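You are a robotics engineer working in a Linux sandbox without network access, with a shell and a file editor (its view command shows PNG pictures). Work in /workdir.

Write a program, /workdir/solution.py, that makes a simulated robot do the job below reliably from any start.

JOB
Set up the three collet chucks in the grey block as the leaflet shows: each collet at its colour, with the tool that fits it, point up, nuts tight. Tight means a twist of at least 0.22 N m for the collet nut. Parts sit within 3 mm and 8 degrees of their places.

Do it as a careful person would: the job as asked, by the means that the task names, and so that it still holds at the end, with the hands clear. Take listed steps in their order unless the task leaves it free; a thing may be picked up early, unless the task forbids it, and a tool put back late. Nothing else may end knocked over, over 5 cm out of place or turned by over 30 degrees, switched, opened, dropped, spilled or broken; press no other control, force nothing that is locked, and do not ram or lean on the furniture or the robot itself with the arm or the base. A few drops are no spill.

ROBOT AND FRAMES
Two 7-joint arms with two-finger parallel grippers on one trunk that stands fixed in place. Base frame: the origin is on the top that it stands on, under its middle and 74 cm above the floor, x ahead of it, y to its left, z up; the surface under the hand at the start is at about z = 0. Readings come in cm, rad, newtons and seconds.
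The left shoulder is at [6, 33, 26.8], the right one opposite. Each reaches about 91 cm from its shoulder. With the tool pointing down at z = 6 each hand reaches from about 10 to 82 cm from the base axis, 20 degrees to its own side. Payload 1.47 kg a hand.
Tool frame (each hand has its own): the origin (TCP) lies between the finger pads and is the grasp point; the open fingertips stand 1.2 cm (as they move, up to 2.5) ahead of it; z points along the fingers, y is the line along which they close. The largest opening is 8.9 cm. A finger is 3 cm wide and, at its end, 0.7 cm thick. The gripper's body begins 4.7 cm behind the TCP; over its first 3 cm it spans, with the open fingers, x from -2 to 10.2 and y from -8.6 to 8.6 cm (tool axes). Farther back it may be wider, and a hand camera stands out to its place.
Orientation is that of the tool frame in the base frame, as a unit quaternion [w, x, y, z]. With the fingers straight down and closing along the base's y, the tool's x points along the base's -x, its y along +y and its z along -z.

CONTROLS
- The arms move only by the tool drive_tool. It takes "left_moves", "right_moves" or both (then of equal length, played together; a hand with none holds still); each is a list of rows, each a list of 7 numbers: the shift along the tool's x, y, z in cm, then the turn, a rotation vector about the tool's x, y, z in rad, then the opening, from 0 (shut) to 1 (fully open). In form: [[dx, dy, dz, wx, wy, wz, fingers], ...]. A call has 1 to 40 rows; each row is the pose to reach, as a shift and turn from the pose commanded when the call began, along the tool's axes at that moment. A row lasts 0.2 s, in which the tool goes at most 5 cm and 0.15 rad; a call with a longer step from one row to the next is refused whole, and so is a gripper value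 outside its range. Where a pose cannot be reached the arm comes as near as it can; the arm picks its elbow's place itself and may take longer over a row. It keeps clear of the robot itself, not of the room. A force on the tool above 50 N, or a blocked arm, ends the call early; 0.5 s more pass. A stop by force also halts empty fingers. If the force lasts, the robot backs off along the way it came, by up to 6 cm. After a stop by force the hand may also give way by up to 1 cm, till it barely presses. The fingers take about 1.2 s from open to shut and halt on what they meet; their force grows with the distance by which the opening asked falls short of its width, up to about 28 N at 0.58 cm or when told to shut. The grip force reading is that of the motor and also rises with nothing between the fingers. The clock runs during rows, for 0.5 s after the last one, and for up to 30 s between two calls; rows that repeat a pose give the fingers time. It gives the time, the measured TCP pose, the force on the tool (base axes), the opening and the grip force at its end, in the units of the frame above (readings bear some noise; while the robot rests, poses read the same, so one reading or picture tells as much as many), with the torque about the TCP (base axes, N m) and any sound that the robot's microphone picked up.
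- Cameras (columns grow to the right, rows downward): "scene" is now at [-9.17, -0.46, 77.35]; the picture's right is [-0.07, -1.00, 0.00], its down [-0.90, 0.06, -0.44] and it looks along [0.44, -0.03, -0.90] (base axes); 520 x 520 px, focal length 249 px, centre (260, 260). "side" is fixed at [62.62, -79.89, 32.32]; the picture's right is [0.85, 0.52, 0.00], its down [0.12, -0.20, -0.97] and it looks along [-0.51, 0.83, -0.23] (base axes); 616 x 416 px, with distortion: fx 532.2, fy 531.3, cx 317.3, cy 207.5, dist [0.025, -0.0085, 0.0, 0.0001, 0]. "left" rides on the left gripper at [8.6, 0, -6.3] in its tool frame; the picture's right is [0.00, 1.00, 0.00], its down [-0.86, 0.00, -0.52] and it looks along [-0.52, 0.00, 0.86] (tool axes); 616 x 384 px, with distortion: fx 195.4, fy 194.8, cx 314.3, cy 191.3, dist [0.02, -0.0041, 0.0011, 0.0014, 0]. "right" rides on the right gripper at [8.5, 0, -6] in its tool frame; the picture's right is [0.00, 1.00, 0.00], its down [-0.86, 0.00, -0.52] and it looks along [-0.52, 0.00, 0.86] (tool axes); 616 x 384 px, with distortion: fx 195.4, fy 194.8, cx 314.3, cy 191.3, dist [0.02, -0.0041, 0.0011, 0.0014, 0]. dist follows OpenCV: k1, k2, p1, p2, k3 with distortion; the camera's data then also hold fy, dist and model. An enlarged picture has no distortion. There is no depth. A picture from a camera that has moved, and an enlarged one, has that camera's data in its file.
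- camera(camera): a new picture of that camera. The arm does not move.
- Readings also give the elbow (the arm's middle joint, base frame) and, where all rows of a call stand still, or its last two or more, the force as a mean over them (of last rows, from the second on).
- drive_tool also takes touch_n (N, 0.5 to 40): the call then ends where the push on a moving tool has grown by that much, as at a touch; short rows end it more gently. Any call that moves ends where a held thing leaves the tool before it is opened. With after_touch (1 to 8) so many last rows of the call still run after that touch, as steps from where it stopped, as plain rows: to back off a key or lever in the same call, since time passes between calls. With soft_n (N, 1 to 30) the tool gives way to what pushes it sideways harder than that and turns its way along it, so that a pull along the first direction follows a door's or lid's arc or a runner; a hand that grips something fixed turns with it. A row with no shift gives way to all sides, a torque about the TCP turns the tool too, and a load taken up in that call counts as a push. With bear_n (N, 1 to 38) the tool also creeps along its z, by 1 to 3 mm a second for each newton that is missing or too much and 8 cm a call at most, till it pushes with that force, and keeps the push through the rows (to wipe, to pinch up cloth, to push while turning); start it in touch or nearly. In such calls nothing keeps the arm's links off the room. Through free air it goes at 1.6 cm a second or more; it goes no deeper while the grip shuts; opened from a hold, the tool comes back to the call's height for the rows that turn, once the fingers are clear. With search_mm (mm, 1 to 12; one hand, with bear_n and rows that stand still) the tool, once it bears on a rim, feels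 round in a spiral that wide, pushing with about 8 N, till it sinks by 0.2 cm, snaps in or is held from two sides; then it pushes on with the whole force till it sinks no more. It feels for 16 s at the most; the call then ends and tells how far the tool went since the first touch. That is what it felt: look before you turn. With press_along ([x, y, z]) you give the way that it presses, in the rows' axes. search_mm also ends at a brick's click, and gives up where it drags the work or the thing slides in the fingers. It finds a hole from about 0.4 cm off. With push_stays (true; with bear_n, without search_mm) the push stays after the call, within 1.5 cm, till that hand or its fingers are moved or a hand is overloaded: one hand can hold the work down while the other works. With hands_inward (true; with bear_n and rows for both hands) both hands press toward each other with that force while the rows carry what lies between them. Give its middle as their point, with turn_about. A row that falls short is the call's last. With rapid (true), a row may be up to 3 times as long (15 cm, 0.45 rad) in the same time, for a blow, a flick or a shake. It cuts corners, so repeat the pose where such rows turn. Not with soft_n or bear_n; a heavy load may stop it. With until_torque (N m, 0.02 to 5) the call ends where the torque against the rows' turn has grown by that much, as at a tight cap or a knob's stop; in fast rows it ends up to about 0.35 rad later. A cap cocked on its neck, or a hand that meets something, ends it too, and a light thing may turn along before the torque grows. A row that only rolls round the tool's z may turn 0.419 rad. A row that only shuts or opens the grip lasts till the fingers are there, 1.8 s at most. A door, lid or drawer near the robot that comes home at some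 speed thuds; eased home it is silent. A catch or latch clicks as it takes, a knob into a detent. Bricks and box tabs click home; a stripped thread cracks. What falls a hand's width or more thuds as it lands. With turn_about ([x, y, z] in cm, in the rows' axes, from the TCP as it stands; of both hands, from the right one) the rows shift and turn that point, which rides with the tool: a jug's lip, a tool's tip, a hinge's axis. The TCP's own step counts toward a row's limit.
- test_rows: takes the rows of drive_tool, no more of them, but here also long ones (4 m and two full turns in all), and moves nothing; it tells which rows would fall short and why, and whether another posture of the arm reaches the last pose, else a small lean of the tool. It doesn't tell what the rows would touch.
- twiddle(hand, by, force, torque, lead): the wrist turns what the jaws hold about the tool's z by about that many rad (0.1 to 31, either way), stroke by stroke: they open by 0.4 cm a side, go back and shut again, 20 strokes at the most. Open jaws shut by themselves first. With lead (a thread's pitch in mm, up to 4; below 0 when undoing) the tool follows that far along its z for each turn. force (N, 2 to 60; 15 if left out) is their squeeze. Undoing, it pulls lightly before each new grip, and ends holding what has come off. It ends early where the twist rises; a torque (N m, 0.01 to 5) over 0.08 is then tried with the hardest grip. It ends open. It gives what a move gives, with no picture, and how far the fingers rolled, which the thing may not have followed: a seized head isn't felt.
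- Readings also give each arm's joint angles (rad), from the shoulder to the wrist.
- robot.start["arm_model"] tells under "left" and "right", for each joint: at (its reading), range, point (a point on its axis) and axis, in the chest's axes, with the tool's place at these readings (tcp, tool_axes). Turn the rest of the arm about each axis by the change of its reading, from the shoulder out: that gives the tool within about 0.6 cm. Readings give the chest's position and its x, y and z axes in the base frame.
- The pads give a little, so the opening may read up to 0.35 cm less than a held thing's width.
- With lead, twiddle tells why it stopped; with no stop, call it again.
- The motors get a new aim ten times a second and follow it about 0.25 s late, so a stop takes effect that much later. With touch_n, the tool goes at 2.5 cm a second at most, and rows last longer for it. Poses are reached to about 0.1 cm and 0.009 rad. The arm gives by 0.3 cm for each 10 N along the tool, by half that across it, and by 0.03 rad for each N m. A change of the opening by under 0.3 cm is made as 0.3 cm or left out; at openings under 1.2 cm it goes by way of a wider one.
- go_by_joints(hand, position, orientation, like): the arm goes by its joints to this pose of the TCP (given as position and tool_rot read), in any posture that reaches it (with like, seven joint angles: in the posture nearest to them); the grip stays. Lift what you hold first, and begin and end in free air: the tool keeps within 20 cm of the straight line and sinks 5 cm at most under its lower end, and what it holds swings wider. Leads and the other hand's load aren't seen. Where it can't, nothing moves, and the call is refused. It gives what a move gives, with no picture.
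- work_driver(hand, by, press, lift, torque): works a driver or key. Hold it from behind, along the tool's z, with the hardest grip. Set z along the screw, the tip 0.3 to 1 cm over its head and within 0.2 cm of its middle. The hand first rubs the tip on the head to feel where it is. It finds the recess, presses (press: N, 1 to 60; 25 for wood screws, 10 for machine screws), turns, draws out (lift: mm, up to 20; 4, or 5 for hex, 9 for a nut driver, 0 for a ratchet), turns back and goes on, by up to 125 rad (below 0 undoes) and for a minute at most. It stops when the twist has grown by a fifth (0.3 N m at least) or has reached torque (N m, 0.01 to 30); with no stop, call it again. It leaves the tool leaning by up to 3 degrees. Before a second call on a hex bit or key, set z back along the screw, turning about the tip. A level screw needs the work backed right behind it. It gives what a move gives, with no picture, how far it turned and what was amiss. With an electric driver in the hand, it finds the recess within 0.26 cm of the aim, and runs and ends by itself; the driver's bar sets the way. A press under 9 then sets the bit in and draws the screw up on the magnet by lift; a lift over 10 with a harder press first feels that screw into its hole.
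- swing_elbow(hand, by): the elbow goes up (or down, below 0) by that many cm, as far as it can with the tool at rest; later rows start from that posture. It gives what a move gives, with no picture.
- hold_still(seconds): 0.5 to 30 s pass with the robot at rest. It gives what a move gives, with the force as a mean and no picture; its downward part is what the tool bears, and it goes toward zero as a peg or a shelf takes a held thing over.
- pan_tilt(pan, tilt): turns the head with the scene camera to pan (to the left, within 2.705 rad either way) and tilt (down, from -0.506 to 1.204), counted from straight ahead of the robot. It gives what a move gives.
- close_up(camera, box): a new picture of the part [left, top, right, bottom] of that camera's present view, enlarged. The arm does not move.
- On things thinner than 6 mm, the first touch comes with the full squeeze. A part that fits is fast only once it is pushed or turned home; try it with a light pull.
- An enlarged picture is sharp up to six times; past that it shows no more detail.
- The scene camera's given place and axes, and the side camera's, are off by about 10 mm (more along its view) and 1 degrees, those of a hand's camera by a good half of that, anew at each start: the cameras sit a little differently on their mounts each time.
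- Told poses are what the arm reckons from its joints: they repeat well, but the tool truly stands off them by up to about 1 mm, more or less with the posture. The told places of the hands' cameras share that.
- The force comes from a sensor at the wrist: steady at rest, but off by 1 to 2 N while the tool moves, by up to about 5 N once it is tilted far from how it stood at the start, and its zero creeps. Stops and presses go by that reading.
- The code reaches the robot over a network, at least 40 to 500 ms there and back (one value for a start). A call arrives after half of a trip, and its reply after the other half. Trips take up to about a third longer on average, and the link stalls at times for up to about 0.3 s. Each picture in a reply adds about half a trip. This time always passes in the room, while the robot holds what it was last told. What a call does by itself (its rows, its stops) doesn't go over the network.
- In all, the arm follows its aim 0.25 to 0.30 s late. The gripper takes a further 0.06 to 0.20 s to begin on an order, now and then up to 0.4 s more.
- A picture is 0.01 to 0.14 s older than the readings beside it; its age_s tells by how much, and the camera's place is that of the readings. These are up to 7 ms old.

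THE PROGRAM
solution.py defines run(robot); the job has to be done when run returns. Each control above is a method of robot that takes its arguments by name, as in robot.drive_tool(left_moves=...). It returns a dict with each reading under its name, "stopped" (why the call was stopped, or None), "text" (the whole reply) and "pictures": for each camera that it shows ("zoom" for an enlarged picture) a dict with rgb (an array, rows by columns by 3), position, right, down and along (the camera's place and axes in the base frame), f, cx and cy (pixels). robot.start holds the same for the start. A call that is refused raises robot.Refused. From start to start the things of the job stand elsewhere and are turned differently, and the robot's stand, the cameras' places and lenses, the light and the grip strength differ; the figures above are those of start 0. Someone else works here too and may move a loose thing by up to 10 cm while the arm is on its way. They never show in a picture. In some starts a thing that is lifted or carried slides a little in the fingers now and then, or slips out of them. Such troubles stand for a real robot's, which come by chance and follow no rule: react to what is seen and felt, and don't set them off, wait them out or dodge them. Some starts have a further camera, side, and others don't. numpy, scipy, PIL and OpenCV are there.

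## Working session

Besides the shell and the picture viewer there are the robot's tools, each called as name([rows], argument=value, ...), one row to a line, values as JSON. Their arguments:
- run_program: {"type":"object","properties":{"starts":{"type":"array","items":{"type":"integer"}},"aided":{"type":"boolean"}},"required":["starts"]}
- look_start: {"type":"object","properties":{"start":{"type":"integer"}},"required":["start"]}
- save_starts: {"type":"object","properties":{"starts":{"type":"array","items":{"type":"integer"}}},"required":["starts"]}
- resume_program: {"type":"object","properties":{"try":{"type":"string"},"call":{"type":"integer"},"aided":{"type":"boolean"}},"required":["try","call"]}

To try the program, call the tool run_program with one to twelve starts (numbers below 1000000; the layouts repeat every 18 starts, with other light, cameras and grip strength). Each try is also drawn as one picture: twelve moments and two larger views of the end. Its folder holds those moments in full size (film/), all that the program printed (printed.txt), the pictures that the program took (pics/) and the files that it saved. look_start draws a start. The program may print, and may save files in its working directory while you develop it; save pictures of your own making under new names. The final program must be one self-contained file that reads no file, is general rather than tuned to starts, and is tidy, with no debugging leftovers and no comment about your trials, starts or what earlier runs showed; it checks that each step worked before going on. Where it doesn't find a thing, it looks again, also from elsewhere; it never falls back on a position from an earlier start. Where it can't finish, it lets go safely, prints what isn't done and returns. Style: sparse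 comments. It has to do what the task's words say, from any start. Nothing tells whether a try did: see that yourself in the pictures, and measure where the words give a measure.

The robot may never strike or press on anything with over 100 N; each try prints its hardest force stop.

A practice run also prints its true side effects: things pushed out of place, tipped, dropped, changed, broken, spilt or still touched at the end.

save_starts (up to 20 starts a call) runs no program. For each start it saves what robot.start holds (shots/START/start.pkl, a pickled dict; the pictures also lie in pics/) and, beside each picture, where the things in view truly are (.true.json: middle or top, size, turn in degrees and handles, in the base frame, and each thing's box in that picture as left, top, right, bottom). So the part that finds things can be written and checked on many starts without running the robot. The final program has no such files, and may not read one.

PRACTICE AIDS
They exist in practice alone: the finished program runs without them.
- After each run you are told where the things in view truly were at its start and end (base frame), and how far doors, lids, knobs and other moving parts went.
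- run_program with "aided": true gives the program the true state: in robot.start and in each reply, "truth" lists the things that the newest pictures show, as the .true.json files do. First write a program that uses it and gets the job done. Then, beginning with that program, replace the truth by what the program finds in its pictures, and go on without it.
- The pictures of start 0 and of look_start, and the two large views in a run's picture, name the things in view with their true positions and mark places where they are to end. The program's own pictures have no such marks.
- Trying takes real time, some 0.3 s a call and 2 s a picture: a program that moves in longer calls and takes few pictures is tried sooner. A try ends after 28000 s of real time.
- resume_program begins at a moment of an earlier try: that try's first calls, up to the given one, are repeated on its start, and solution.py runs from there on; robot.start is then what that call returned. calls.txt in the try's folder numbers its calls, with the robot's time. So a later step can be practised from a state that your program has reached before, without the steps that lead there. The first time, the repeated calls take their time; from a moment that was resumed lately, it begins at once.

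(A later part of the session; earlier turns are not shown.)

```bash
cd /workdir && sed -n 1,370p src/h_job.py
```

```text
# ---------------------------------------------------------------- planning looks and grips

AIRSPACE = 10.0  # hands travel above this, since loose things may have been moved
PLAY = 1.6  # how much wider than a part the fingers open
GRID = np.stack(np.meshgrid(np.arange(-8, 73, 4), np.arange(-96, 97, 4), [0], indexing="ij"), -1)[:, :, 0].astype(float)
NUT_TIGHT = 9.57  # height of a tight nut's foot
TWIST, THREAD_PITCH = 0.35, 1.5  # N m, mm

# seat and entry: heights of the part's foot when it is home and when it begins to go in; drop: how far it may fall home
Part = namedtuple("Part", "shape seat entry drop")
# the fingers end at low along the part, which is that wide between the levels in span
Hold = namedtuple("Hold", "cost low span width pitches")


class Socket:
    """One place in the grey block, with the parts that go there in their order."""

    def __init__(self, k):
        self.name, self.y = ("red", "blue", "yellow")[k], SOCKETS[k]
        self.parts = [Part(CHUCK, 0.62, BLOCK_TOP, 1.5), Part(COLLETS[k], 7.85, 10.22, 1.2),
                      Part(TOOLS[k], 6.6, 11.25, 3.0), Part(NUT, 10.06, 15.4, 1.0)]
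        self.filled, self.tight, self.stack, self.vain_searches = 0, False, None, 0

    part = property(lambda self: self.parts[self.filled])

    def shape(self):
        """What shows of the parts that are in."""
        tool, nut = self.parts[2:]
        shown = [(part.shape, part.seat, part.entry) for part in self.parts[:self.filled]]
        if self.filled == 4:
            foot = NUT_TIGHT if self.tight else nut.seat
            shown = [shown[0], (NUT, foot, 0), (tool.shape, tool.seat, foot + NUT.length)]
        return Shape("stack", DARK, [(material, corners + foot * Z, normal) for shape, foot, level in shown
                                     for material, corners, normal in shape.above(level - foot)])


def look_routes(hand, point, distance, radius, solids, slant):
    """Poses from which the hand's camera sees the point, best at that slant (degrees) from the vertical."""
    routes = []
    angles = (15, 15), (30, 30), (0, 12), (0, 30), (30, 12), (45, 25), (45, 10), (-15, 30), (-30, 25)
    for yaw, (pitch, off), stretch in itertools.product(range(0, 360, 30), angles, (1, 1.25, 1.6)):
        R = facing(rad(yaw), rad(pitch))
        eye = point - stretch * distance * R @ (-np.sin(rad(off)), 0, np.cos(rad(off)))
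        cost = abs(abs(off - pitch) - slant) / 15 + abs(pitch) / 90 + 3 * (stretch - 1)
        routes.append(Route(cost, [pose(eye - R @ hand.camera.mount[:3, 3], R)], tag=eye))
    spots = point + 0.6 * radius * np.array([0 * X, 0 * X, X, Y, -X, -Y]) + Z
    sights = np.array([np.linspace(route.tag, spots, 14, axis=1)[:, :-2] for route in routes])
    hidden = clearance(sights, 0.8, solids + hand.arm(1) + hand.other.body() + POLE) < 0
    return [route.dearer(4 * share) for route, share in zip(routes, hidden.mean(1))]


def lean(T):
    """The angle between the fingers and straight down."""
    return angle_between(T[:3, 2], -Z)


def pitch_of(axis):
    """The pitch of a hand that holds a part upright whose axis, in the tool frame, is this."""
    return np.arctan2(axis[0], -axis[2])


def descent(cost, G, width, load=EMPTY, rise=0.0, tag=None, way=Z, play=PLAY):
    """The route that comes down from the airspace to G, straight or along a slanting way."""
    rise = max(rise, AIRSPACE + 1.4 - lowest_point(G, width, load))
    return Route(cost, [shifted(G, way / way[2] * rise), G], width + play, tag)


def holds(shape, lying, cramped=False):
    usual, square = (0, 15, 30, 40, 50, 60), (75, 90)
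    if shape is CHUCK and lying:
        return [Hold(0, 4.6, (4.8, 6.7), 4.5, (30, 40, 50, 60, 80)), Hold(1, 1.6, (3.6, 4.8), 3.1, (70, 80, 90)),
                Hold(1, 7.2, (6.7, 9.4), 3.05, (30, 45, 60) * cramped)]
    if shape is CHUCK:
        return [Hold(0, 6.9, (6.7, 9.4), 3.05, usual)]
    if shape is NUT:
        return [Hold(0, 0.2 if lying else 0.5, (0, 1.8), 3.7, usual + square * lying)]
    if shape in TOOLS and lying:
        return [Hold(abs(low - 3.8) / 2, low, (0, 8.4), 2 * shape.radius, square + (30, 45, 60) * cramped)
                for low in (3.8, 2.2, 5.4, 7)[:4 if cramped else 2]]
    if shape in TOOLS:
        return [Hold(0, 5.5, (0, 8.4), 2 * shape.radius, usual)]
    return [Hold(0, 1.4 if lying else 2.2, (0.7, 3.4), 1.95, usual + square * lying),
            Hold(2, None, (0.7, 3.4), 1.95, (30, 40, 50, 60) * (cramped and not lying))]


def grip_pose(R, foot, axis, hold, floor=0.0):
    """The tool pose, turned as R, that holds a part so. With no low, the pads' upper corners pinch its top."""
    pitch = pitch_of(R.T @ axis)
    side, sin, cos = 1 if pitch >= 0 else -1, abs(np.sin(pitch)), np.cos(pitch)
    low, inset = hold.low, np.interp(np.degrees(abs(pitch)), (0, 15, 55, 90), (1.5, 1.05, 0, -1))
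    if low is None:
        low, inset = hold.span[1] - 0.6 - 3 * sin, 3 * cos - 0.45
    tip = tip_reach(hold.width)
    G = pose(foot + axis * low - R @ (side * (inset * cos - 1.5), 0, tip + inset * sin), R)
    corners = [(x, y, tip) for x in (-1.5, 1.5) for y in (-hold.width / 2 - PLAY, hold.width / 2 + PLAY)]
    return shifted(G, Z * max(0, floor + 0.15 - apply(G, corners)[:, 2].min()))


def grip_routes(thing, cramped):
    """Routes down to the grips on a thing, with the holds as tags. For a cramped place there are awkward ones too."""
    shape, floor = thing.shape, apply(thing.T, thing.shape.corners)[:, 2].min()
    lying, inverted = bool(abs(thing.axis[2]) < 0.7), thing.axis[2] < -0.7
    ends = [(thing.T[:3, 3], thing.axis), (apply(thing.T, Z * shape.length), -thing.axis)]
    ends = ends if lying and cramped and shape is not CHUCK else [ends[int(inverted)]]
    rolls = (0, 12, -12, 24, -24)[:5 if shape is CHUCK or cramped and shape not in TOOLS else 1]
    yaws = [half + roll for half in (0, 180) for roll in rolls] if lying else range(0, 360, 15)
    asides = (0, 0.7, -0.7)[:3 if cramped and thing.upright else 1]
    routes = []
    for (foot, axis), hold in itertools.product(ends, holds(shape, lying, cramped)):
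        frame = rot(Z * bearing(axis)) @ rot(Y * angle_between(Z, axis)) if lying else np.eye(3)
        levels = np.linspace(*hold.span, 60)
        for yaw, pitch, aside in itertools.product(yaws, {*hold.pitches, *-np.array(hold.pitches)}, asides):
            if aside and (abs(pitch) > 30 or hold.low is None):
                continue
            G = grip_pose(frame @ facing(rad(yaw), rad(pitch)), foot + aside * heading(rad(yaw)), axis, hold, floor)
            x, _, z = apply(inverse(G), foot + levels[:, None] * axis).T - np.array([[0], [0], [tip_reach(hold.width)]])
            contact = np.ptp(hold.span) * ((np.abs(x) < 1.5 - abs(aside) / 2) & (z < 0) & (z > -3.5)).mean()
            if lean(G) < rad(62) and contact > 0.4 and not (inverted and abs(pitch) < 30):
                leans = np.abs([np.degrees(lean(G)), 90 - abs(pitch) if inverted else pitch])
                cost = hold.cost + leans.sum() / 90 + (leans ** 2).sum() / 5000
                cost += 2 * max(0, 1.2 - contact) + 3 * abs(G[2, 1]) + abs(aside)
                for slant in (0, 0.7)[:1 + int(cramped and lean(G) > 0.4 and floor < 0.2)]:
                    way = Z + slant * unit(-G[:3, 2] * (1, 1, 0))
                    way -= (way @ G[:3, 1]) * G[:3, 1]
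                    last_steps = np.array([shifted(G, way * k) for k in range(4)])
                    if hand_gap(last_steps, thing.solids(0), hold.width + 0.5).min() > 0:
                        load = shape.balls(inverse(G) @ thing.T)
                        routes += [descent(cost + slant + 2 * (PLAY - play), G, hold.width, load, 0, hold, way, play)
                                   for play in (PLAY, 0.7)[:1 + cramped]]
    return routes


def drag_routes(thing, solids, awkwardness):
    """Routes that set the shut fingertips on a part and draw it to a handier place, a lying one lengthwise.

    A lying chuck is too heavy for that; it is rolled a little way under the fingers' flat ends."""
    balls, corners = thing.shape.balls(thing.T), apply(thing.T, thing.shape.corners)
    crest = corners[corners[:, 2] > corners[:, 2].max() - 0.08]
    crest = (crest.min(0) + crest.max(0)) / 2
    if thing.shape is CHUCK:
        angles, lengths, yaws, pitches = (90, 270), (2.7,), (0, 180), (0,)
    else:
        angles, lengths, yaws, pitches = range(0, 360, 30), (4, 8, 12), range(0, 360, 30), (0, 25, 45, 60, -30)
    lying, pulls = abs(thing.axis[2]) < 0.7, []
    for angle, length in itertools.product(rad(angles), lengths):
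        pull = length * heading(bearing(thing.axis) + angle)
        gaps = clearance(balls[:, :3] + np.linspace(0, pull, 9)[:, None], balls[:, 3], solids, 8).clip(max=8)
        if gaps.min() > min(gaps[0], 0.3) - 0.2:
            cost = length / 8 + (8 - gaps[-1]) / 2 + 3 * lying * abs(np.sin(angle))
            pulls.append((cost + awkwardness(thing.middle + pull) - awkwardness(thing.middle), pull))
    pulls, routes = sorted(pulls, key=lambda pull: pull[0])[:8], []
    for (cost, pull), yaw, pitch in itertools.product(pulls, yaws, pitches):
        R = facing(bearing(pull) + rad(yaw), rad(pitch))
        G = pose(crest - R @ (-1.5 * np.sign(pitch), 0, tip_reach(0)), R)
        routes.append(Route(cost + abs(pitch) / 45, descent(0, G, 0).poses + [shifted(G, pull)], 0))
    return routes


def likeliest_grip(believed, seen, length, eye, pivot):
    """Weighs a part's pose as seen from the eye against no slip, a slide, a tilt about the pivot, or both."""
    ends, across, centre = np.outer((0, length), Z), pivot[:3, 1], pivot[:3, 3]
    axis = believed[:3, 2]
    aside = np.cross(across, axis)
    model, observed = [], []
    for before, after in zip(apply(believed, ends), apply(seen, ends)):
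        ray = unit(before - eye)
        for sense in (np.cross(across, ray) / 0.08, ray / 0.35):
            model.append(np.array([aside, axis, np.cross(across, before - centre)]) @ sense)
            observed.append((after - before) @ sense)
    model, options = np.array(model), []
    for odds, spread in ((0.8, (0.06, 0.08, 0.006)), (0.08, (0.06, 0.6, 0.006)), (0.08, (0.06, 0.08, 0.15)),
                         (0.04, (0.4, 0.6, 0.25))):
        prior = np.diag(spread) ** 2
        scatter = model @ prior @ model.T + np.eye(4)
        weighted = np.linalg.solve(scatter, observed)
        surprise = (weighted @ observed + np.linalg.slogdet(scatter)[1]) / 2
        options.append((np.log(odds) - surprise, prior @ model.T @ weighted))
    p = max(options, key=lambda option: option[0])[1]
    spin = rotvec(seen[:3, :3] @ believed[:3, :3].T) @ axis
    T = turned(turned(believed, 0.5 * spin * axis, believed[:3, 3]), across * p[2], centre)
    return shifted(T, p[0] * aside + p[1] * axis)


# ---------------------------------------------------------------- the job

class Job:
    def __init__(self, robot):
        readings = dict(robot.start)
        left, right = self.hands = [Hand(robot, name, readings) for name in ("left", "right")]
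        left.other, right.other = right, left
        self.world, self.sockets = World(), [Socket(k) for k in range(3)]
        self.hand, self.parked, self.way_up = right, [], Z
        self.stands = POLE + left.chain.column + right.chain.column
        self.eyes, self.slants = deque(maxlen=8), itertools.cycle((0, 20, 0, 35, 20))
        self.taken_from, self.tried_grips = None, []
        self.bare = np.zeros(GRID.shape[:2], np.float32)

    def do(self):
        self.search(lambda: not any(self.world.missing(shape) for shape in self.world.due), None, 10)
        if not self.world.every(BLOCK):
            raise Trouble("the grey block was not found")
        for stage in range(4):
            for socket in self.sockets * 3:
                if socket.filled == stage:
                    self.fill(socket)
                if socket.filled == 4 and not socket.tight:
                    self.tighten(socket)
            for socket in self.sockets:
                if socket.filled == stage:
                    raise Trouble(f"the {socket.part.shape.name} could not be set in at {socket.name}")

    def undone(self):
        return ([f"{part.shape.name} at {s.name}" for s in self.sockets for part in s.parts[s.filled:]]
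                + [f"tightening at {s.name}" for s in self.sockets if not s.tight])

    # -- getting about

    def obstacles(self, *left_out):
        wall = [Solid(pose(self.world.centre + (66, 0, 50)), (20, 150, 60))]
        unseen = [Solid(pose((68, 0, 13)), (22, 90, 14))] if self.world.missing(LEAFLET) else []
        return self.world.solids(self.hand.held, *left_out) + wall + unseen

    def airspace(self, *left_out):
        return self.obstacles(*left_out) + [Solid(pose((35, 0, 0)), (45, 90, AIRSPACE))]

    def hands_for(self, *points):
        """The hands that reach the first point, the best for all the points first."""
        def radii(hand):
            return norm((np.array(points) - hand.chain.base)[:, :2], axis=1)

        def cost(hand):
            return np.abs(radii(hand) - np.clip(radii(hand), 20, 52)).sum() + 4 * (hand is not self.hand)

        return sorted([hand for hand in self.hands if radii(hand)[0] < 76], key=cost)

    def awkwardness(self, spots, hand):
        """The cost of leaving a part at these spots for that hand: too near, too far, or at the bench's edge."""
        radius = norm((spots - hand.chain.base)[..., :2], axis=-1)
        return (np.maximum(0, 28 - radius) / 5 + np.maximum(0, radius - 50) / 8
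                + np.maximum(0, 22 - self.world.inset(spots)) / 4)

    def park(self, hand):
        side = np.sign(hand.chain.base[1])
        routes = [Route(0.05 * (x - 8), [pose((x, side * 68, 32), facing(rad(yaw)))])
                  for x in (8, 20) for yaw in (0, 180, 90, -90)]
        if hand not in self.parked and hand.go(routes, self.airspace()):
            self.parked.append(hand)

    def use(self, hand):
        self.park(hand.other)
        self.hand, self.parked = hand, [h for h in self.parked if h is not hand]

    def rise(self, by=0.0):
        """Takes the hand up the way it came down, into the airspace and clear of what reaches into that."""
        hand, way, self.way_up = self.hand, self.way_up, Z
        heights = max(by, AIRSPACE + 1.4 - lowest_point(hand.aim, hand.width, hand.load)) + np.arange(8)
        ends = np.array([shifted(hand.aim, way * height) for height in heights])
        by = heights[np.argmax(hand_gap(ends, self.world.solids(hand.held), hand.width, hand.load) > 0.5)]
        if by > 0.2:
            hand.drive(paced(hand.aim, [shifted(hand.aim, way * by)], step=1.4))

    # -- looking

    def look(self, point, distance, radius, slant=0, hands=None):
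        for hand in hands or self.hands_for(point):
            self.use(hand)
            routes = [route.dearer(1.5 * sum(norm(route.tag - eye) < 11 for eye in self.eyes))
                      for route in look_routes(hand, point, distance, radius, self.world.solids(), slant)]
            if hand.go(routes, self.airspace()):
                if not hand.camera.calibrated:
                    hand.camera.calibrate(point)
                if hand.opening < 1:
                    hand.set_gap(OPENING)
                view = hand.camera.take(around(point, radius))
                self.eyes.append(view.T[:3, 3])
                return view
        return None

    def employ(self, hand, point):
        """Takes up work near that point with a hand whose camera has been calibrated."""
        self.use(hand)
        for _ in range(3):
            if not hand.camera.calibrated:
                self.look(point * (1, 1, 0), 38, 17, hands=[hand])

    def search(self, done, near, looks):
        """Looks over the bench until done() holds: widely or, with a point given, most closely round that."""
        world, wide = self.world, near is None
        reach = np.min([norm(GRID - hand.chain.base, axis=-1) for hand in self.hands], 0)
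        unseen = 1.0 * (reach < 76) * (clearance(GRID[:, :, None] + Z, 0, self.stands) > 0)
        for k in range(looks):
            if done():
                break
            away = norm((GRID - (world.centre if wide else near))[..., :2], axis=-1) / (48 if wide else 20)
            odds = unseen * (world.inset(GRID) > 0) / (1 + away ** 2) ** 2
            point = GRID.reshape(-1, 3)[cv2.GaussianBlur(odds, (0, 0), 3, borderType=cv2.BORDER_CONSTANT).argmax()]
            view = self.look(point, 42 if wide else 36, 22 if wide else 17, next(self.slants) if k > 2 else 0)
            unseen *= np.where(norm(GRID - point, axis=-1) < 14, 0.5, 1)
            if view:
                world.observe(view)
                clear = np.where(world.backdrop(view) == TABLE, view.likeness[TABLE], ~view.blocked)
                clear = cv2.blur(clear.astype(np.float32), (25, 25))
                uv = view.project(GRID + 2 * Z)
                aside = norm((GRID - view.T[:3, 3])[..., :2], axis=-1)
                plain = view.inside(uv, 20) & (lookup(clear, uv) > 0.8) & (aside < 36)
                unseen *= np.where(plain, np.where(aside < 6, 0.3, 0.06), 1)
                self.bare[plain] = 1
        return done()

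    def seat_pose(self, socket, z):
        base = socket.stack.T if socket.stack else self.world.every(BLOCK)[0].T @ pose((0, socket.y, 0))
        return shifted(base, Z * z)

    def locate(self, socket, view):
        """Fits what the socket's next part goes into, and trusts the picture across its rays only."""
        target, frame = socket.stack or self.world.every(BLOCK)[0], self.seat_pose(socket, 0)
        masks = self.world.masks(view, target)
        T, support = fit_pose(view, target.shape, [target.T], frame, (0.3, 0.3, 0, 0, 0, 0.02, 0), 0.45, masks)
        if support > 0.45:
            mouth = frame[:3, 3] + Z * apply(target.T, target.shape.corners)[:, 2].max()
            shift, ray = apply(T @ inverse(target.T), mouth) - mouth, unit(mouth - view.T[:3, 3])
            target.T, target.error = shifted(T, -(ray @ shift) * ray * (1, 1, 0)), 0.1

    # -- taking up and setting down

    def candidates(self, socket):
        """The parts that could go into the socket next, the one to take first at the front."""
        seat = self.seat_pose(socket, 0)[:3, 3]
        things = [t for t in self.world.every(socket.part.shape) if t.holder is socket or t.holder not in self.sockets]
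        return sorted(things, key=lambda t: (t.holder is not socket, t.upright, norm(t.middle - seat)))

    def approach(self, socket):
        """Brings a hand over a part that the socket needs next. Gives the part and the route down to it."""
        world, shape, seat = self.world, socket.part.shape, self.seat_pose(socket, 0)[:3, 3]
        self.search(lambda: not world.missing(LEAFLET), None, 2)
        if not self.search(lambda: self.candidates(socket), world.last_seen.get(shape, seat), 18):
            world.doubted, socket.vain_searches = [], socket.vain_searches + 1
            world.expect_in_rack(shape, True)
            raise Trouble(f"the {shape.name} was not found")
        things = self.candidates(socket)
        hopeful = [t for t in things if sum(norm((G[:3, 3] - t.middle)[:2]) < 5 for G in self.tried_grips) < 4]
        for cramped, direct, thing in itertools.product((False, True), (True, False), hopeful):
            near, routes = self.obstacles(thing), []
            for route in grip_routes(thing, cramped):
                G = route.poses[1]
                if hand_gap(G, near, route.width) > 0 and (shut_gap := hand_gap(G, near, route.tag.width)) > -0.42:
                    tries = sum(norm(G - tried) < 1 for tried in self.tried_grips)
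                    routes.append(route.dearer(2 * tries + 4 * max(0, -shut_gap)))

            def onward(plan):
                grip = inverse(plan.route.poses[1]) @ thing.T
                stance = Stance(plan.route.poses[0], plan.q, plan.route.tag.width, shape.balls(grip))
                ends = (self.seat_routes(socket, grip, stance.width) if direct else
                        self.rest_routes(socket, thing, grip, stance.width))
                plans = Planner(self.hand, stance, self.airspace(thing), near).plans(ends, batch=6, effort=7)
                return next((plan.cost for plan in plans), np.inf)

            for hand in self.hands_for(thing.middle, seat) if routes else []:
                self.employ(hand, thing.middle)
                route = hand.go(routes, self.airspace(), near, onward)
                if route:
                    hand.set_gap(route.width)
                    return thing, route
        self.tried_grips = []
        for thing in things:
            if thing.error > 0.2:
                self.look_closely(thing)
            elif thing in world.things and thing.holder is not socket and not self.drag(thing):
```

```bash
cd /workdir && sed -n 370,720p src/h_job.py
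```

```text
            elif thing in world.things and thing.holder is not socket and not self.drag(thing):
                world.forget(thing)
        raise Trouble(f"the {shape.name} could not be gripped where it was")

    def look_closely(self, thing):
        view = self.look(thing.middle, 21, 11)
        if view:
            self.world.observe(view)
        thing.error = 0.2

    def drag(self, thing):
        """Draws a low part out of a cramped place with the fingertips. Tells whether it did."""
        near = self.obstacles(thing)
        low = np.ptp(apply(thing.T, thing.shape.corners)[:, 2]) < 6
        for hand in self.hands_for(thing.middle) if low else []:
            self.employ(hand, thing.middle)
            routes = drag_routes(thing, near + self.stands, lambda spot: self.awkwardness(spot, hand))
            route = hand.go(routes, self.airspace(), near)
            if route:
                _, start, end = route.poses
                pull = (end - start)[:3, 3]
                hand.set_gap(0)
                hand.feel(shifted(start, 1.5 * Z), shifted(start, -0.5 * Z), step=0.35, touch=3)
                touched = abs(hand.aim[2, 3] - start[2, 3]) < 0.4
                if touched:
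                    hand.drive(between(hand.aim, shifted(hand.aim, pull), 0.35, 1), bear_n=5, press_along=hand.downward)
                    thing.T, thing.error = shifted(thing.T, pull), 2
                self.rise()
                self.look_closely(thing)
                return touched
        return False

    def pick(self, socket):
        """Takes up the socket's next part."""
        thing, route = self.approach(socket)
        hand, world, shape, hold = self.hand, self.world, thing.shape, route.tag
        G, planned = route.poses[1], thing.T
        if thing.holder is not socket:
            world.observe(hand.camera.take(around(thing.middle, 10)))
            thing = min(self.candidates(socket), key=lambda t: norm(t.middle - thing.middle), default=None)
            G = self.regripped(G, planned, thing)
        self.tried_grips.append(G)
        way = (route.poses[0] - route.poses[1])[:3, 3]
        self.way_up = way = way / way[2]
        above = way * max(0, apply(thing.T, shape.corners)[:, 2].max() + 2 - lowest_point(G, route.width))
        if not hand.feel(shifted(G, way * (hand.aim[2, 3] - G[2, 3])), shifted(G, above)):
            raise Trouble(f"something is in the way to the {shape.name}")
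        if thing.holder is not socket:
            planned = thing.T
            view = hand.camera.take(around(thing.middle, shape.span + 1))
            fitted = thing.holder or thing
            if world.refine(fitted, view, 0.35) < 0.5 and world.refine(fitted, view, 0.7) < 0.45:
                world.forget(fitted)
                raise Trouble(f"the {shape.name} is not where it was")
            if shape is CHUCK and not thing.upright:
                thing.T = spun_to_slots(view, thing.T)
            G = self.regripped(G, planned, thing)
        flat = shape in TOOLS and not thing.upright
        hand.feel(shifted(G, above), shifted(G, -0.35 * flat * Z), step=0.35, touch=3)
        if hand.aim[2, 3] > G[2, 3] + 0.3:
            raise Trouble(f"the fingers met something at the {shape.name}")

        hand.set_gap(0)
        world.expect_in_rack(shape, False)
        if not -0.45 < hand.width - hold.width < 0.3:
            hand.set_gap(route.width + 1)
            world.forget(thing)
            raise Trouble(f"the fingers did not close on the {shape.name}")
        grip = inverse(hand.T) @ thing.T
        centre = apply(grip, Z * np.mean(hold.span))
        squared = turned(grip, swing(grip[:3, 2], unit(grip[:3, 2] * (1, 0, 1))), centre)
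        hand.hold(thing, shifted(squared, -Y * centre[1]))
        self.taken_from = hand.aim
        self.rise()

    def regripped(self, G, planned, thing):
        """The grip G, planned for the thing at another pose, moved along with it."""
        if thing:
            middle = apply(planned, thing.shape.middle)
            turn = swing(planned[:3, 2], thing.axis)
            G = shifted(turned(G, Z * turn[2], middle), thing.middle - middle)
            room = hand_gap(G, self.obstacles(thing), self.hand.width)
            if norm(thing.middle - middle) < 1.5 and norm(turn) < 0.25 and room > -0.1:
                return G
        raise Trouble("a part has been moved")

    def measure_grip(self, view):
        """Finds how the held part sits between the fingers."""
        hand, shape, believed = self.hand, self.hand.held.shape, self.hand.held.T
        halves = [(m, np.maximum(corners, (0, -99, -99)), n) for m, corners, n in fingers_shape(hand.width).pieces]
        near_half = Shape("fingers", DARK, halves, [None])
        hidden = cv2.dilate(near_half.paint(view.linkage().astype(np.uint8), view, hand.T, 1), np.ones((7, 7))) > 0
        masks = self.world.backdrop(view, hand.held), hidden
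        ends = apply(inverse(hand.T) @ believed, np.linspace(0, shape.length, 30)[:, None] * Z)
        pivot = hand.T @ pose(ends[norm(ends - Z * (tip_reach(hand.width) - 1.2), axis=1).argmin()])
        tilts = 0, *np.outer((0.1, 0.2, 0.33, 0.5, 0.7), (1, -1)).ravel()
        slips = itertools.product((0, 0.45, 0.9, 1.35, -0.45), tilts)
        starts = [turned(shifted(believed, -Z * slide), pivot[:3, 1] * tilt, pivot[:3, 3])
                  for slide, tilt in sorted(slips, key=lambda slip: abs(slip[0] - 0.2) + 5 * abs(slip[1]))]
        spread = 0.2, 0.05, 0.3, 0.01, 0.05, 0.01, 0.05 * (shape is CHUCK)
        T, support = fit_pose(view, shape, starts[:1], pivot, spread, 0.3, masks, even=True)
        if support < 0.8:
            slipped = fit_pose(view, shape, starts[1:], pivot, spread, 0.3, masks, enough=0.8, even=True)
            T, support = slipped if slipped[1] > support + 0.08 else (T, support)
        tilt = angle_between(T[:3, 2], believed[:3, 2])
        if support > 0.55 + 0.3 * tilt:
            if tilt < 0.3:
                T = likeliest_grip(believed, T, shape.length, view.T[:3, 3], pivot)
            hand.hold(hand.held, inverse(hand.T) @ (hollow_end_down(view, T, hidden) if shape is NUT else T))

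    def let_go(self):
        thing = self.hand.disown()
        self.hand.set_gap(self.hand.width + PLAY)
        return thing

    def rest_routes(self, socket, thing, grip, width):
        """Routes that stand or lay a held thing on a free spot from which it can be taken to the socket."""
        shape, spots, seat = thing.shape, GRID.reshape(-1, 3), self.seat_pose(socket, 0)[:3, 3]
        solids = self.obstacles(thing) + self.stands
        cost = (np.maximum(0, 7 + shape.span - clearance(spots[:, None] + Z, 0, solids, 13)) / 2
                + norm(spots - seat, axis=1) / 30 + 9 * (1 - cv2.blur(self.bare, (3, 3)).ravel())
                + sum(self.awkwardness(spots, hand) for hand in (self.hand, self.hands_for(seat)[0])))
        tilts = ([(0, 80), (0, -80), (0, 0)] if shape is CHUCK else
                 [(0, 90), (0, -90), (3, 60), (3, -60)] if shape in TOOLS else [(0, 0), (3, 90), (3, -90)])
        routes = []
        for k, (extra, tilt), yaw in itertools.product(np.argsort(cost)[:5], tilts, range(0, 360, 45)):
            T = shape.settled(pose(turn=facing(rad(yaw), pitch_of(grip[:3, 2]) + rad(tilt))) @ grip)
            T = shifted(T, spots[k] - apply(T, shape.middle) * (1, 1, 0))
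            G = T @ inverse(grip)
            if lean(G) < rad(63):
                wrists = spots[k] + np.outer((8, 16), unit(T[:3, 2] + Z)) + 3 * Z
                extra += max(0, 5 - clearance(wrists, 5, solids))
                G = shifted(G, Z * max(0, 0.3 - lowest_point(G, width)))
                routes.append(descent(cost[k] - cost.min() + extra + lean(G), G, width, shape.balls(grip)))
        return routes

    def free_hand(self, socket):
        """Gets the hand empty and into the airspace. What it holds is set down, or else put back."""
        hand = self.hand
        self.rise()
        if hand.held:
            self.measure_grip(hand.camera.take(apply(hand.held.T, hand.held.shape.corners)))
            routes = self.rest_routes(socket, hand.held, hand.grip, hand.width)
            routes.append(descent(9, self.taken_from, hand.width, hand.load))
            route = hand.go(routes, self.airspace(), self.obstacles())
            below = shifted(route.poses[1], -Z) if route else shifted(hand.aim, -Z * hand.aim[2, 3])
            hand.feel(below, step=0.35, touch=3)
            thing = self.let_go()
            thing.T, thing.error = thing.shape.settled(thing.T, self.world.berth(thing.shape, thing.T)[0]), 0.7
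            self.rise()

    # -- putting in

    def seat_routes(self, socket, grip, width):
        """Routes that take a part so gripped to its seat, tagged with its spin; a chuck's slots go over the keys."""
        shape, seat, entry, drop = socket.part
        over_seat = self.seat_pose(socket, seat + drop)
        return [descent(2.5 * (shape is CHUCK and spin % 180 > 0), over_seat @ pose(turn=turn) @ inverse(grip),
                        width, shape.balls(grip), entry + 3.5 - seat - drop, turn)
                for spin in range(0, 360, 15) for turn in [rot(Z * rad(spin))]]

    def insert(self, socket):
        """Lowers the held part into its place and lets go of it. Tells whether it was felt to be home."""
        hand, part = self.hand, socket.part
        for _ in range(4):
            route = hand.go(self.seat_routes(socket, hand.grip, hand.width), self.airspace(), self.obstacles())
            if not route:
                raise Trouble(f"the {part.shape.name} has to be taken anew for the {socket.name} place")
            mouth = self.seat_pose(socket, part.entry)[:3, 3]
            view = hand.camera.take(np.vstack([apply(hand.held.T, part.shape.corners + 0.5 * Z), around(mouth, 1.5),
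                                               around(mouth * (1, 1, 0) + 7 * Z, 3.5)]))
            self.measure_grip(view)
            self.locate(socket, view)
            G = self.seat_pose(socket, part.seat) @ pose(turn=route.tag) @ inverse(hand.grip)
            off = inverse(route.poses[1]) @ shifted(G, Z * part.drop)
            if norm(off[:3, 3]) < 1.2 and norm(rotvec(off[:3, :3])) < 0.1:
                keyed = part.shape is CHUCK and abs(route.tag[0, 1]) < 0.1 and hand.width < 4
                short = self.lower(socket, G, keyed)
                if short < part.drop + 0.3:
                    self.let_go().holder = socket
                    self.rise(min(8, part.shape.length + 1.5) if part.shape is not NUT else 8)
                    return abs(short) < 0.25
                self.rise(part.entry + 3 - hand.held.T[2, 3])
        raise Trouble(f"the {part.shape.name} does not go in at {socket.name}")

    def lower(self, socket, G, keyed):
        """Feels the held part down to its seat at G. Gives how far above that it stays; infinite if it slid aside."""
        hand, part = self.hand, socket.part

        def short():
            return hand.held.T[2, 3] - part.seat

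        def over(T, rise=0.0):
            return shifted(T, Z * (hand.aim[2, 3] - T[2, 3] + rise))

        hand.feel(over(G), shifted(G, -Z * 0.6), step=0.3)
        if short() > part.drop + 0.3 and short() < part.entry - part.seat + 0.6:
            hand.drive([hand.aim] * 3, bear_n=6, search_mm=4, press_along=hand.downward)
            if norm((hand.aim - G)[:2, 3]) > 0.65:
                return np.inf
        for angle in (3, -3, 6, -6) if keyed else ():
            if 0.68 < short() < 1.1:
                again = turned(G, Z * rad(angle), self.seat_pose(socket, 0)[:3, 3])
                hand.drive(paced(hand.aim, [over(hand.aim, 0.8), over(again, 0.8)], 0.6, 0.05))
                hand.feel(shifted(again, -Z * 0.6), step=0.25)
        return short()

    def sight(self, socket, part, view, felt_home):
        """Where a picture shows the part standing in the socket, and how well it bears that out."""
        shape, seat = part.shape, self.seat_pose(socket, part.seat)
        shown = 3.5 if felt_home and shape in TOOLS else 1.2
        top = shape.cut({CHUCK: 4.75, NUT: 0}.get(shape, shape.length - shown))
        rises = [0] if felt_home else (0, 0.83) if shape is CHUCK else np.arange(0, part.entry - part.seat, 0.5)
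        thing = next((t for t in self.world.every(shape) if t.holder is socket), None) or Thing(shape, seat)
        spread = 0.04, 0.04, 0.03 if felt_home else 0.3, 0, 0, 0, 0.1 * (shape is CHUCK)
        masks = self.world.masks(view, thing)
        T, support = fit_pose(view, top, [shifted(seat, Z * z) for z in rises], seat, spread, 0.25, masks, 0.8)
        if T[2, 3] > part.seat + 0.25 and shape in (CHUCK, NUT):
            T = spun_to_slots(view, T) if shape is CHUCK else hollow_end_down(view, T, masks[1])
        return T, support

    def examine(self, socket, part, felt_home=False):
        """Looks at a part in the socket, from elsewhere too unless it is plainly home. Gives its pose, or None."""
        top = self.seat_pose(socket, part.seat + part.shape.length)[:3, 3]
        best, points = (None, 0.5), np.vstack([around(top - z * Z, 3.2) for z in (0, 3)])
        for k in range(4):
            view = self.look(top - Z, 21, 6, 50) if k else self.hand.camera.take(points)
            if view:
                T, support = self.sight(socket, part, view, felt_home and k < 2)
                if support > 0.6 and T[2, 3] < part.seat + 0.25:
                    return T
                best = max(best, (T, support), key=lambda seen: seen[1])
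                if k and best[1] > 0.6 and (part.shape is CHUCK or k > 1):
                    break
        return best[0]

    def confirm(self, socket, felt_home):
        """Checks that the socket's next part is home, and counts it as done."""
        part, world = socket.part, self.world
        T = self.examine(socket, part, felt_home)
        world.things = [t for t in world.things if not (t.shape is part.shape and t.holder is socket)]
        if T is None:
            world.last_seen[part.shape] = self.seat_pose(socket, 0)[:3, 3]
            raise Trouble(f"the {part.shape.name} is not in its place")
        if T[2, 3] > part.seat + 0.25:
            world.things.append(Thing(part.shape, T, holder=socket))
            raise Trouble(f"the {part.shape.name} stands too high")
        world.due[part.shape] -= 1
        socket.filled, socket.vain_searches, self.tried_grips = socket.filled + 1, 0, []
        if socket.stack:
            socket.stack.shape = socket.shape()
        else:
            socket.stack = Thing(socket.shape(), self.seat_pose(socket, 0), holder=socket)
            world.things.append(socket.stack)

    def fill(self, socket):
        """Tries to get the socket's next part seated."""
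        may_be_in, self.world.doubted = False, []
        for _ in range(7):
            searches = socket.vain_searches
            if searches > 3:
                break
            try:
                self.free_hand(socket)
                if may_be_in:
                    return self.confirm(socket, False)
                self.pick(socket)
                return self.confirm(socket, self.insert(socket))
            except Trouble as trouble:
                print(f"{socket.name}: {trouble}")
                may_be_in = socket.vain_searches > searches
                if isinstance(trouble, Lost):
                    may_be_in = norm((trouble.thing.middle - self.seat_pose(socket, 0)[:3, 3])[:2]) < 3
                    self.give_up_on(trouble.thing)

    def give_up_on(self, thing):
        """Takes note of a part that has slipped out, and gets the hand clear of it."""
        world = self.world
        world.forget(thing)
        world.fallen.add(thing.shape)
        world.expect_in_rack(thing.shape, any(norm((rack.middle - thing.middle)[:2]) < 6 for rack in world.every(RACK)))
        self.hand.set_gap(OPENING / 2)
        self.rise(5)
        self.hand.rest(2)

    def twist(self, socket, by):
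        """Grips the socket's nut and turns it on or, below 0, back. Tells whether it has come tight."""
        nut, hold = socket.parts[3], holds(NUT, False)[0]
        seat = self.seat_pose(socket, nut.seat)[:3, 3]
        routes = [descent(0, grip_pose(facing(rad(yaw)), seat, Z, hold), hold.width, rise=7.5)
                  for yaw in range(0, 360, 15)]
        for hand in self.hands_for(seat):
            self.employ(hand, seat)
            route = hand.go(routes, self.airspace(), self.obstacles(socket.stack))
            if route:
                break
        else:
            raise Trouble(f"the nut at {socket.name} is out of reach")
        hand.set_gap(route.width)
        self.locate(socket, hand.camera.take(np.vstack([around(seat + z * Z, 3) for z in (-3.5, 3)])))
        off, why = self.seat_pose(socket, nut.seat)[:3, 3] - seat, None
        if hand.feel(*[shifted(T, off) for T in route.poses]):
            for _ in range(3 if by > 0 else 1):
                why = why or hand.call("twiddle", hand=hand.name, by=by, force=25, torque=TWIST,
                                       lead=THREAD_PITCH * np.sign(by))["stopped"]
                hand.aim = hand.T
            hand.set_gap(route.width)
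        self.rise(7.5)
        return "torque asked for" in (why or "")

    def tighten(self, socket):
        """Tries to run the nut down and twist it tight. One that binds too high is backed off."""
        for _ in range(2):
            try:
                self.rise()
                if self.twist(socket, 25):
                    T = self.examine(socket, socket.parts[3]._replace(seat=NUT_TIGHT))
                    socket.tight = T is not None and T[2, 3] < NUT_TIGHT + 0.3
                    if socket.tight:
                        socket.stack.shape = socket.shape()
                        return
                    self.twist(socket, -10)
            except Trouble as trouble:
                print(f"{socket.name}: {trouble}")

    def withdraw(self):
        """Sets down what is still held, and takes both hands clear."""
        socket = next((socket for socket in self.sockets if not socket.tight), self.sockets[0])
        for step, argument in [(self.free_hand, socket)] * 2 + [(self.park, self.hand), (self.park, self.hand.other)]:
            try:
                step(argument)
            except (Trouble, self.hand.robot.Refused) as trouble:
                print(f"While withdrawing: {trouble}.")


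def run(robot):
    job = Job(robot)
    try:
        job.do()
    except (Trouble, robot.Refused) as trouble:
        print(f"Stopped: {trouble}.")
    job.withdraw()
    print("Not done: " + ", ".join(job.undone()) + "." if job.undone() else "All three chucks are set up.")
```

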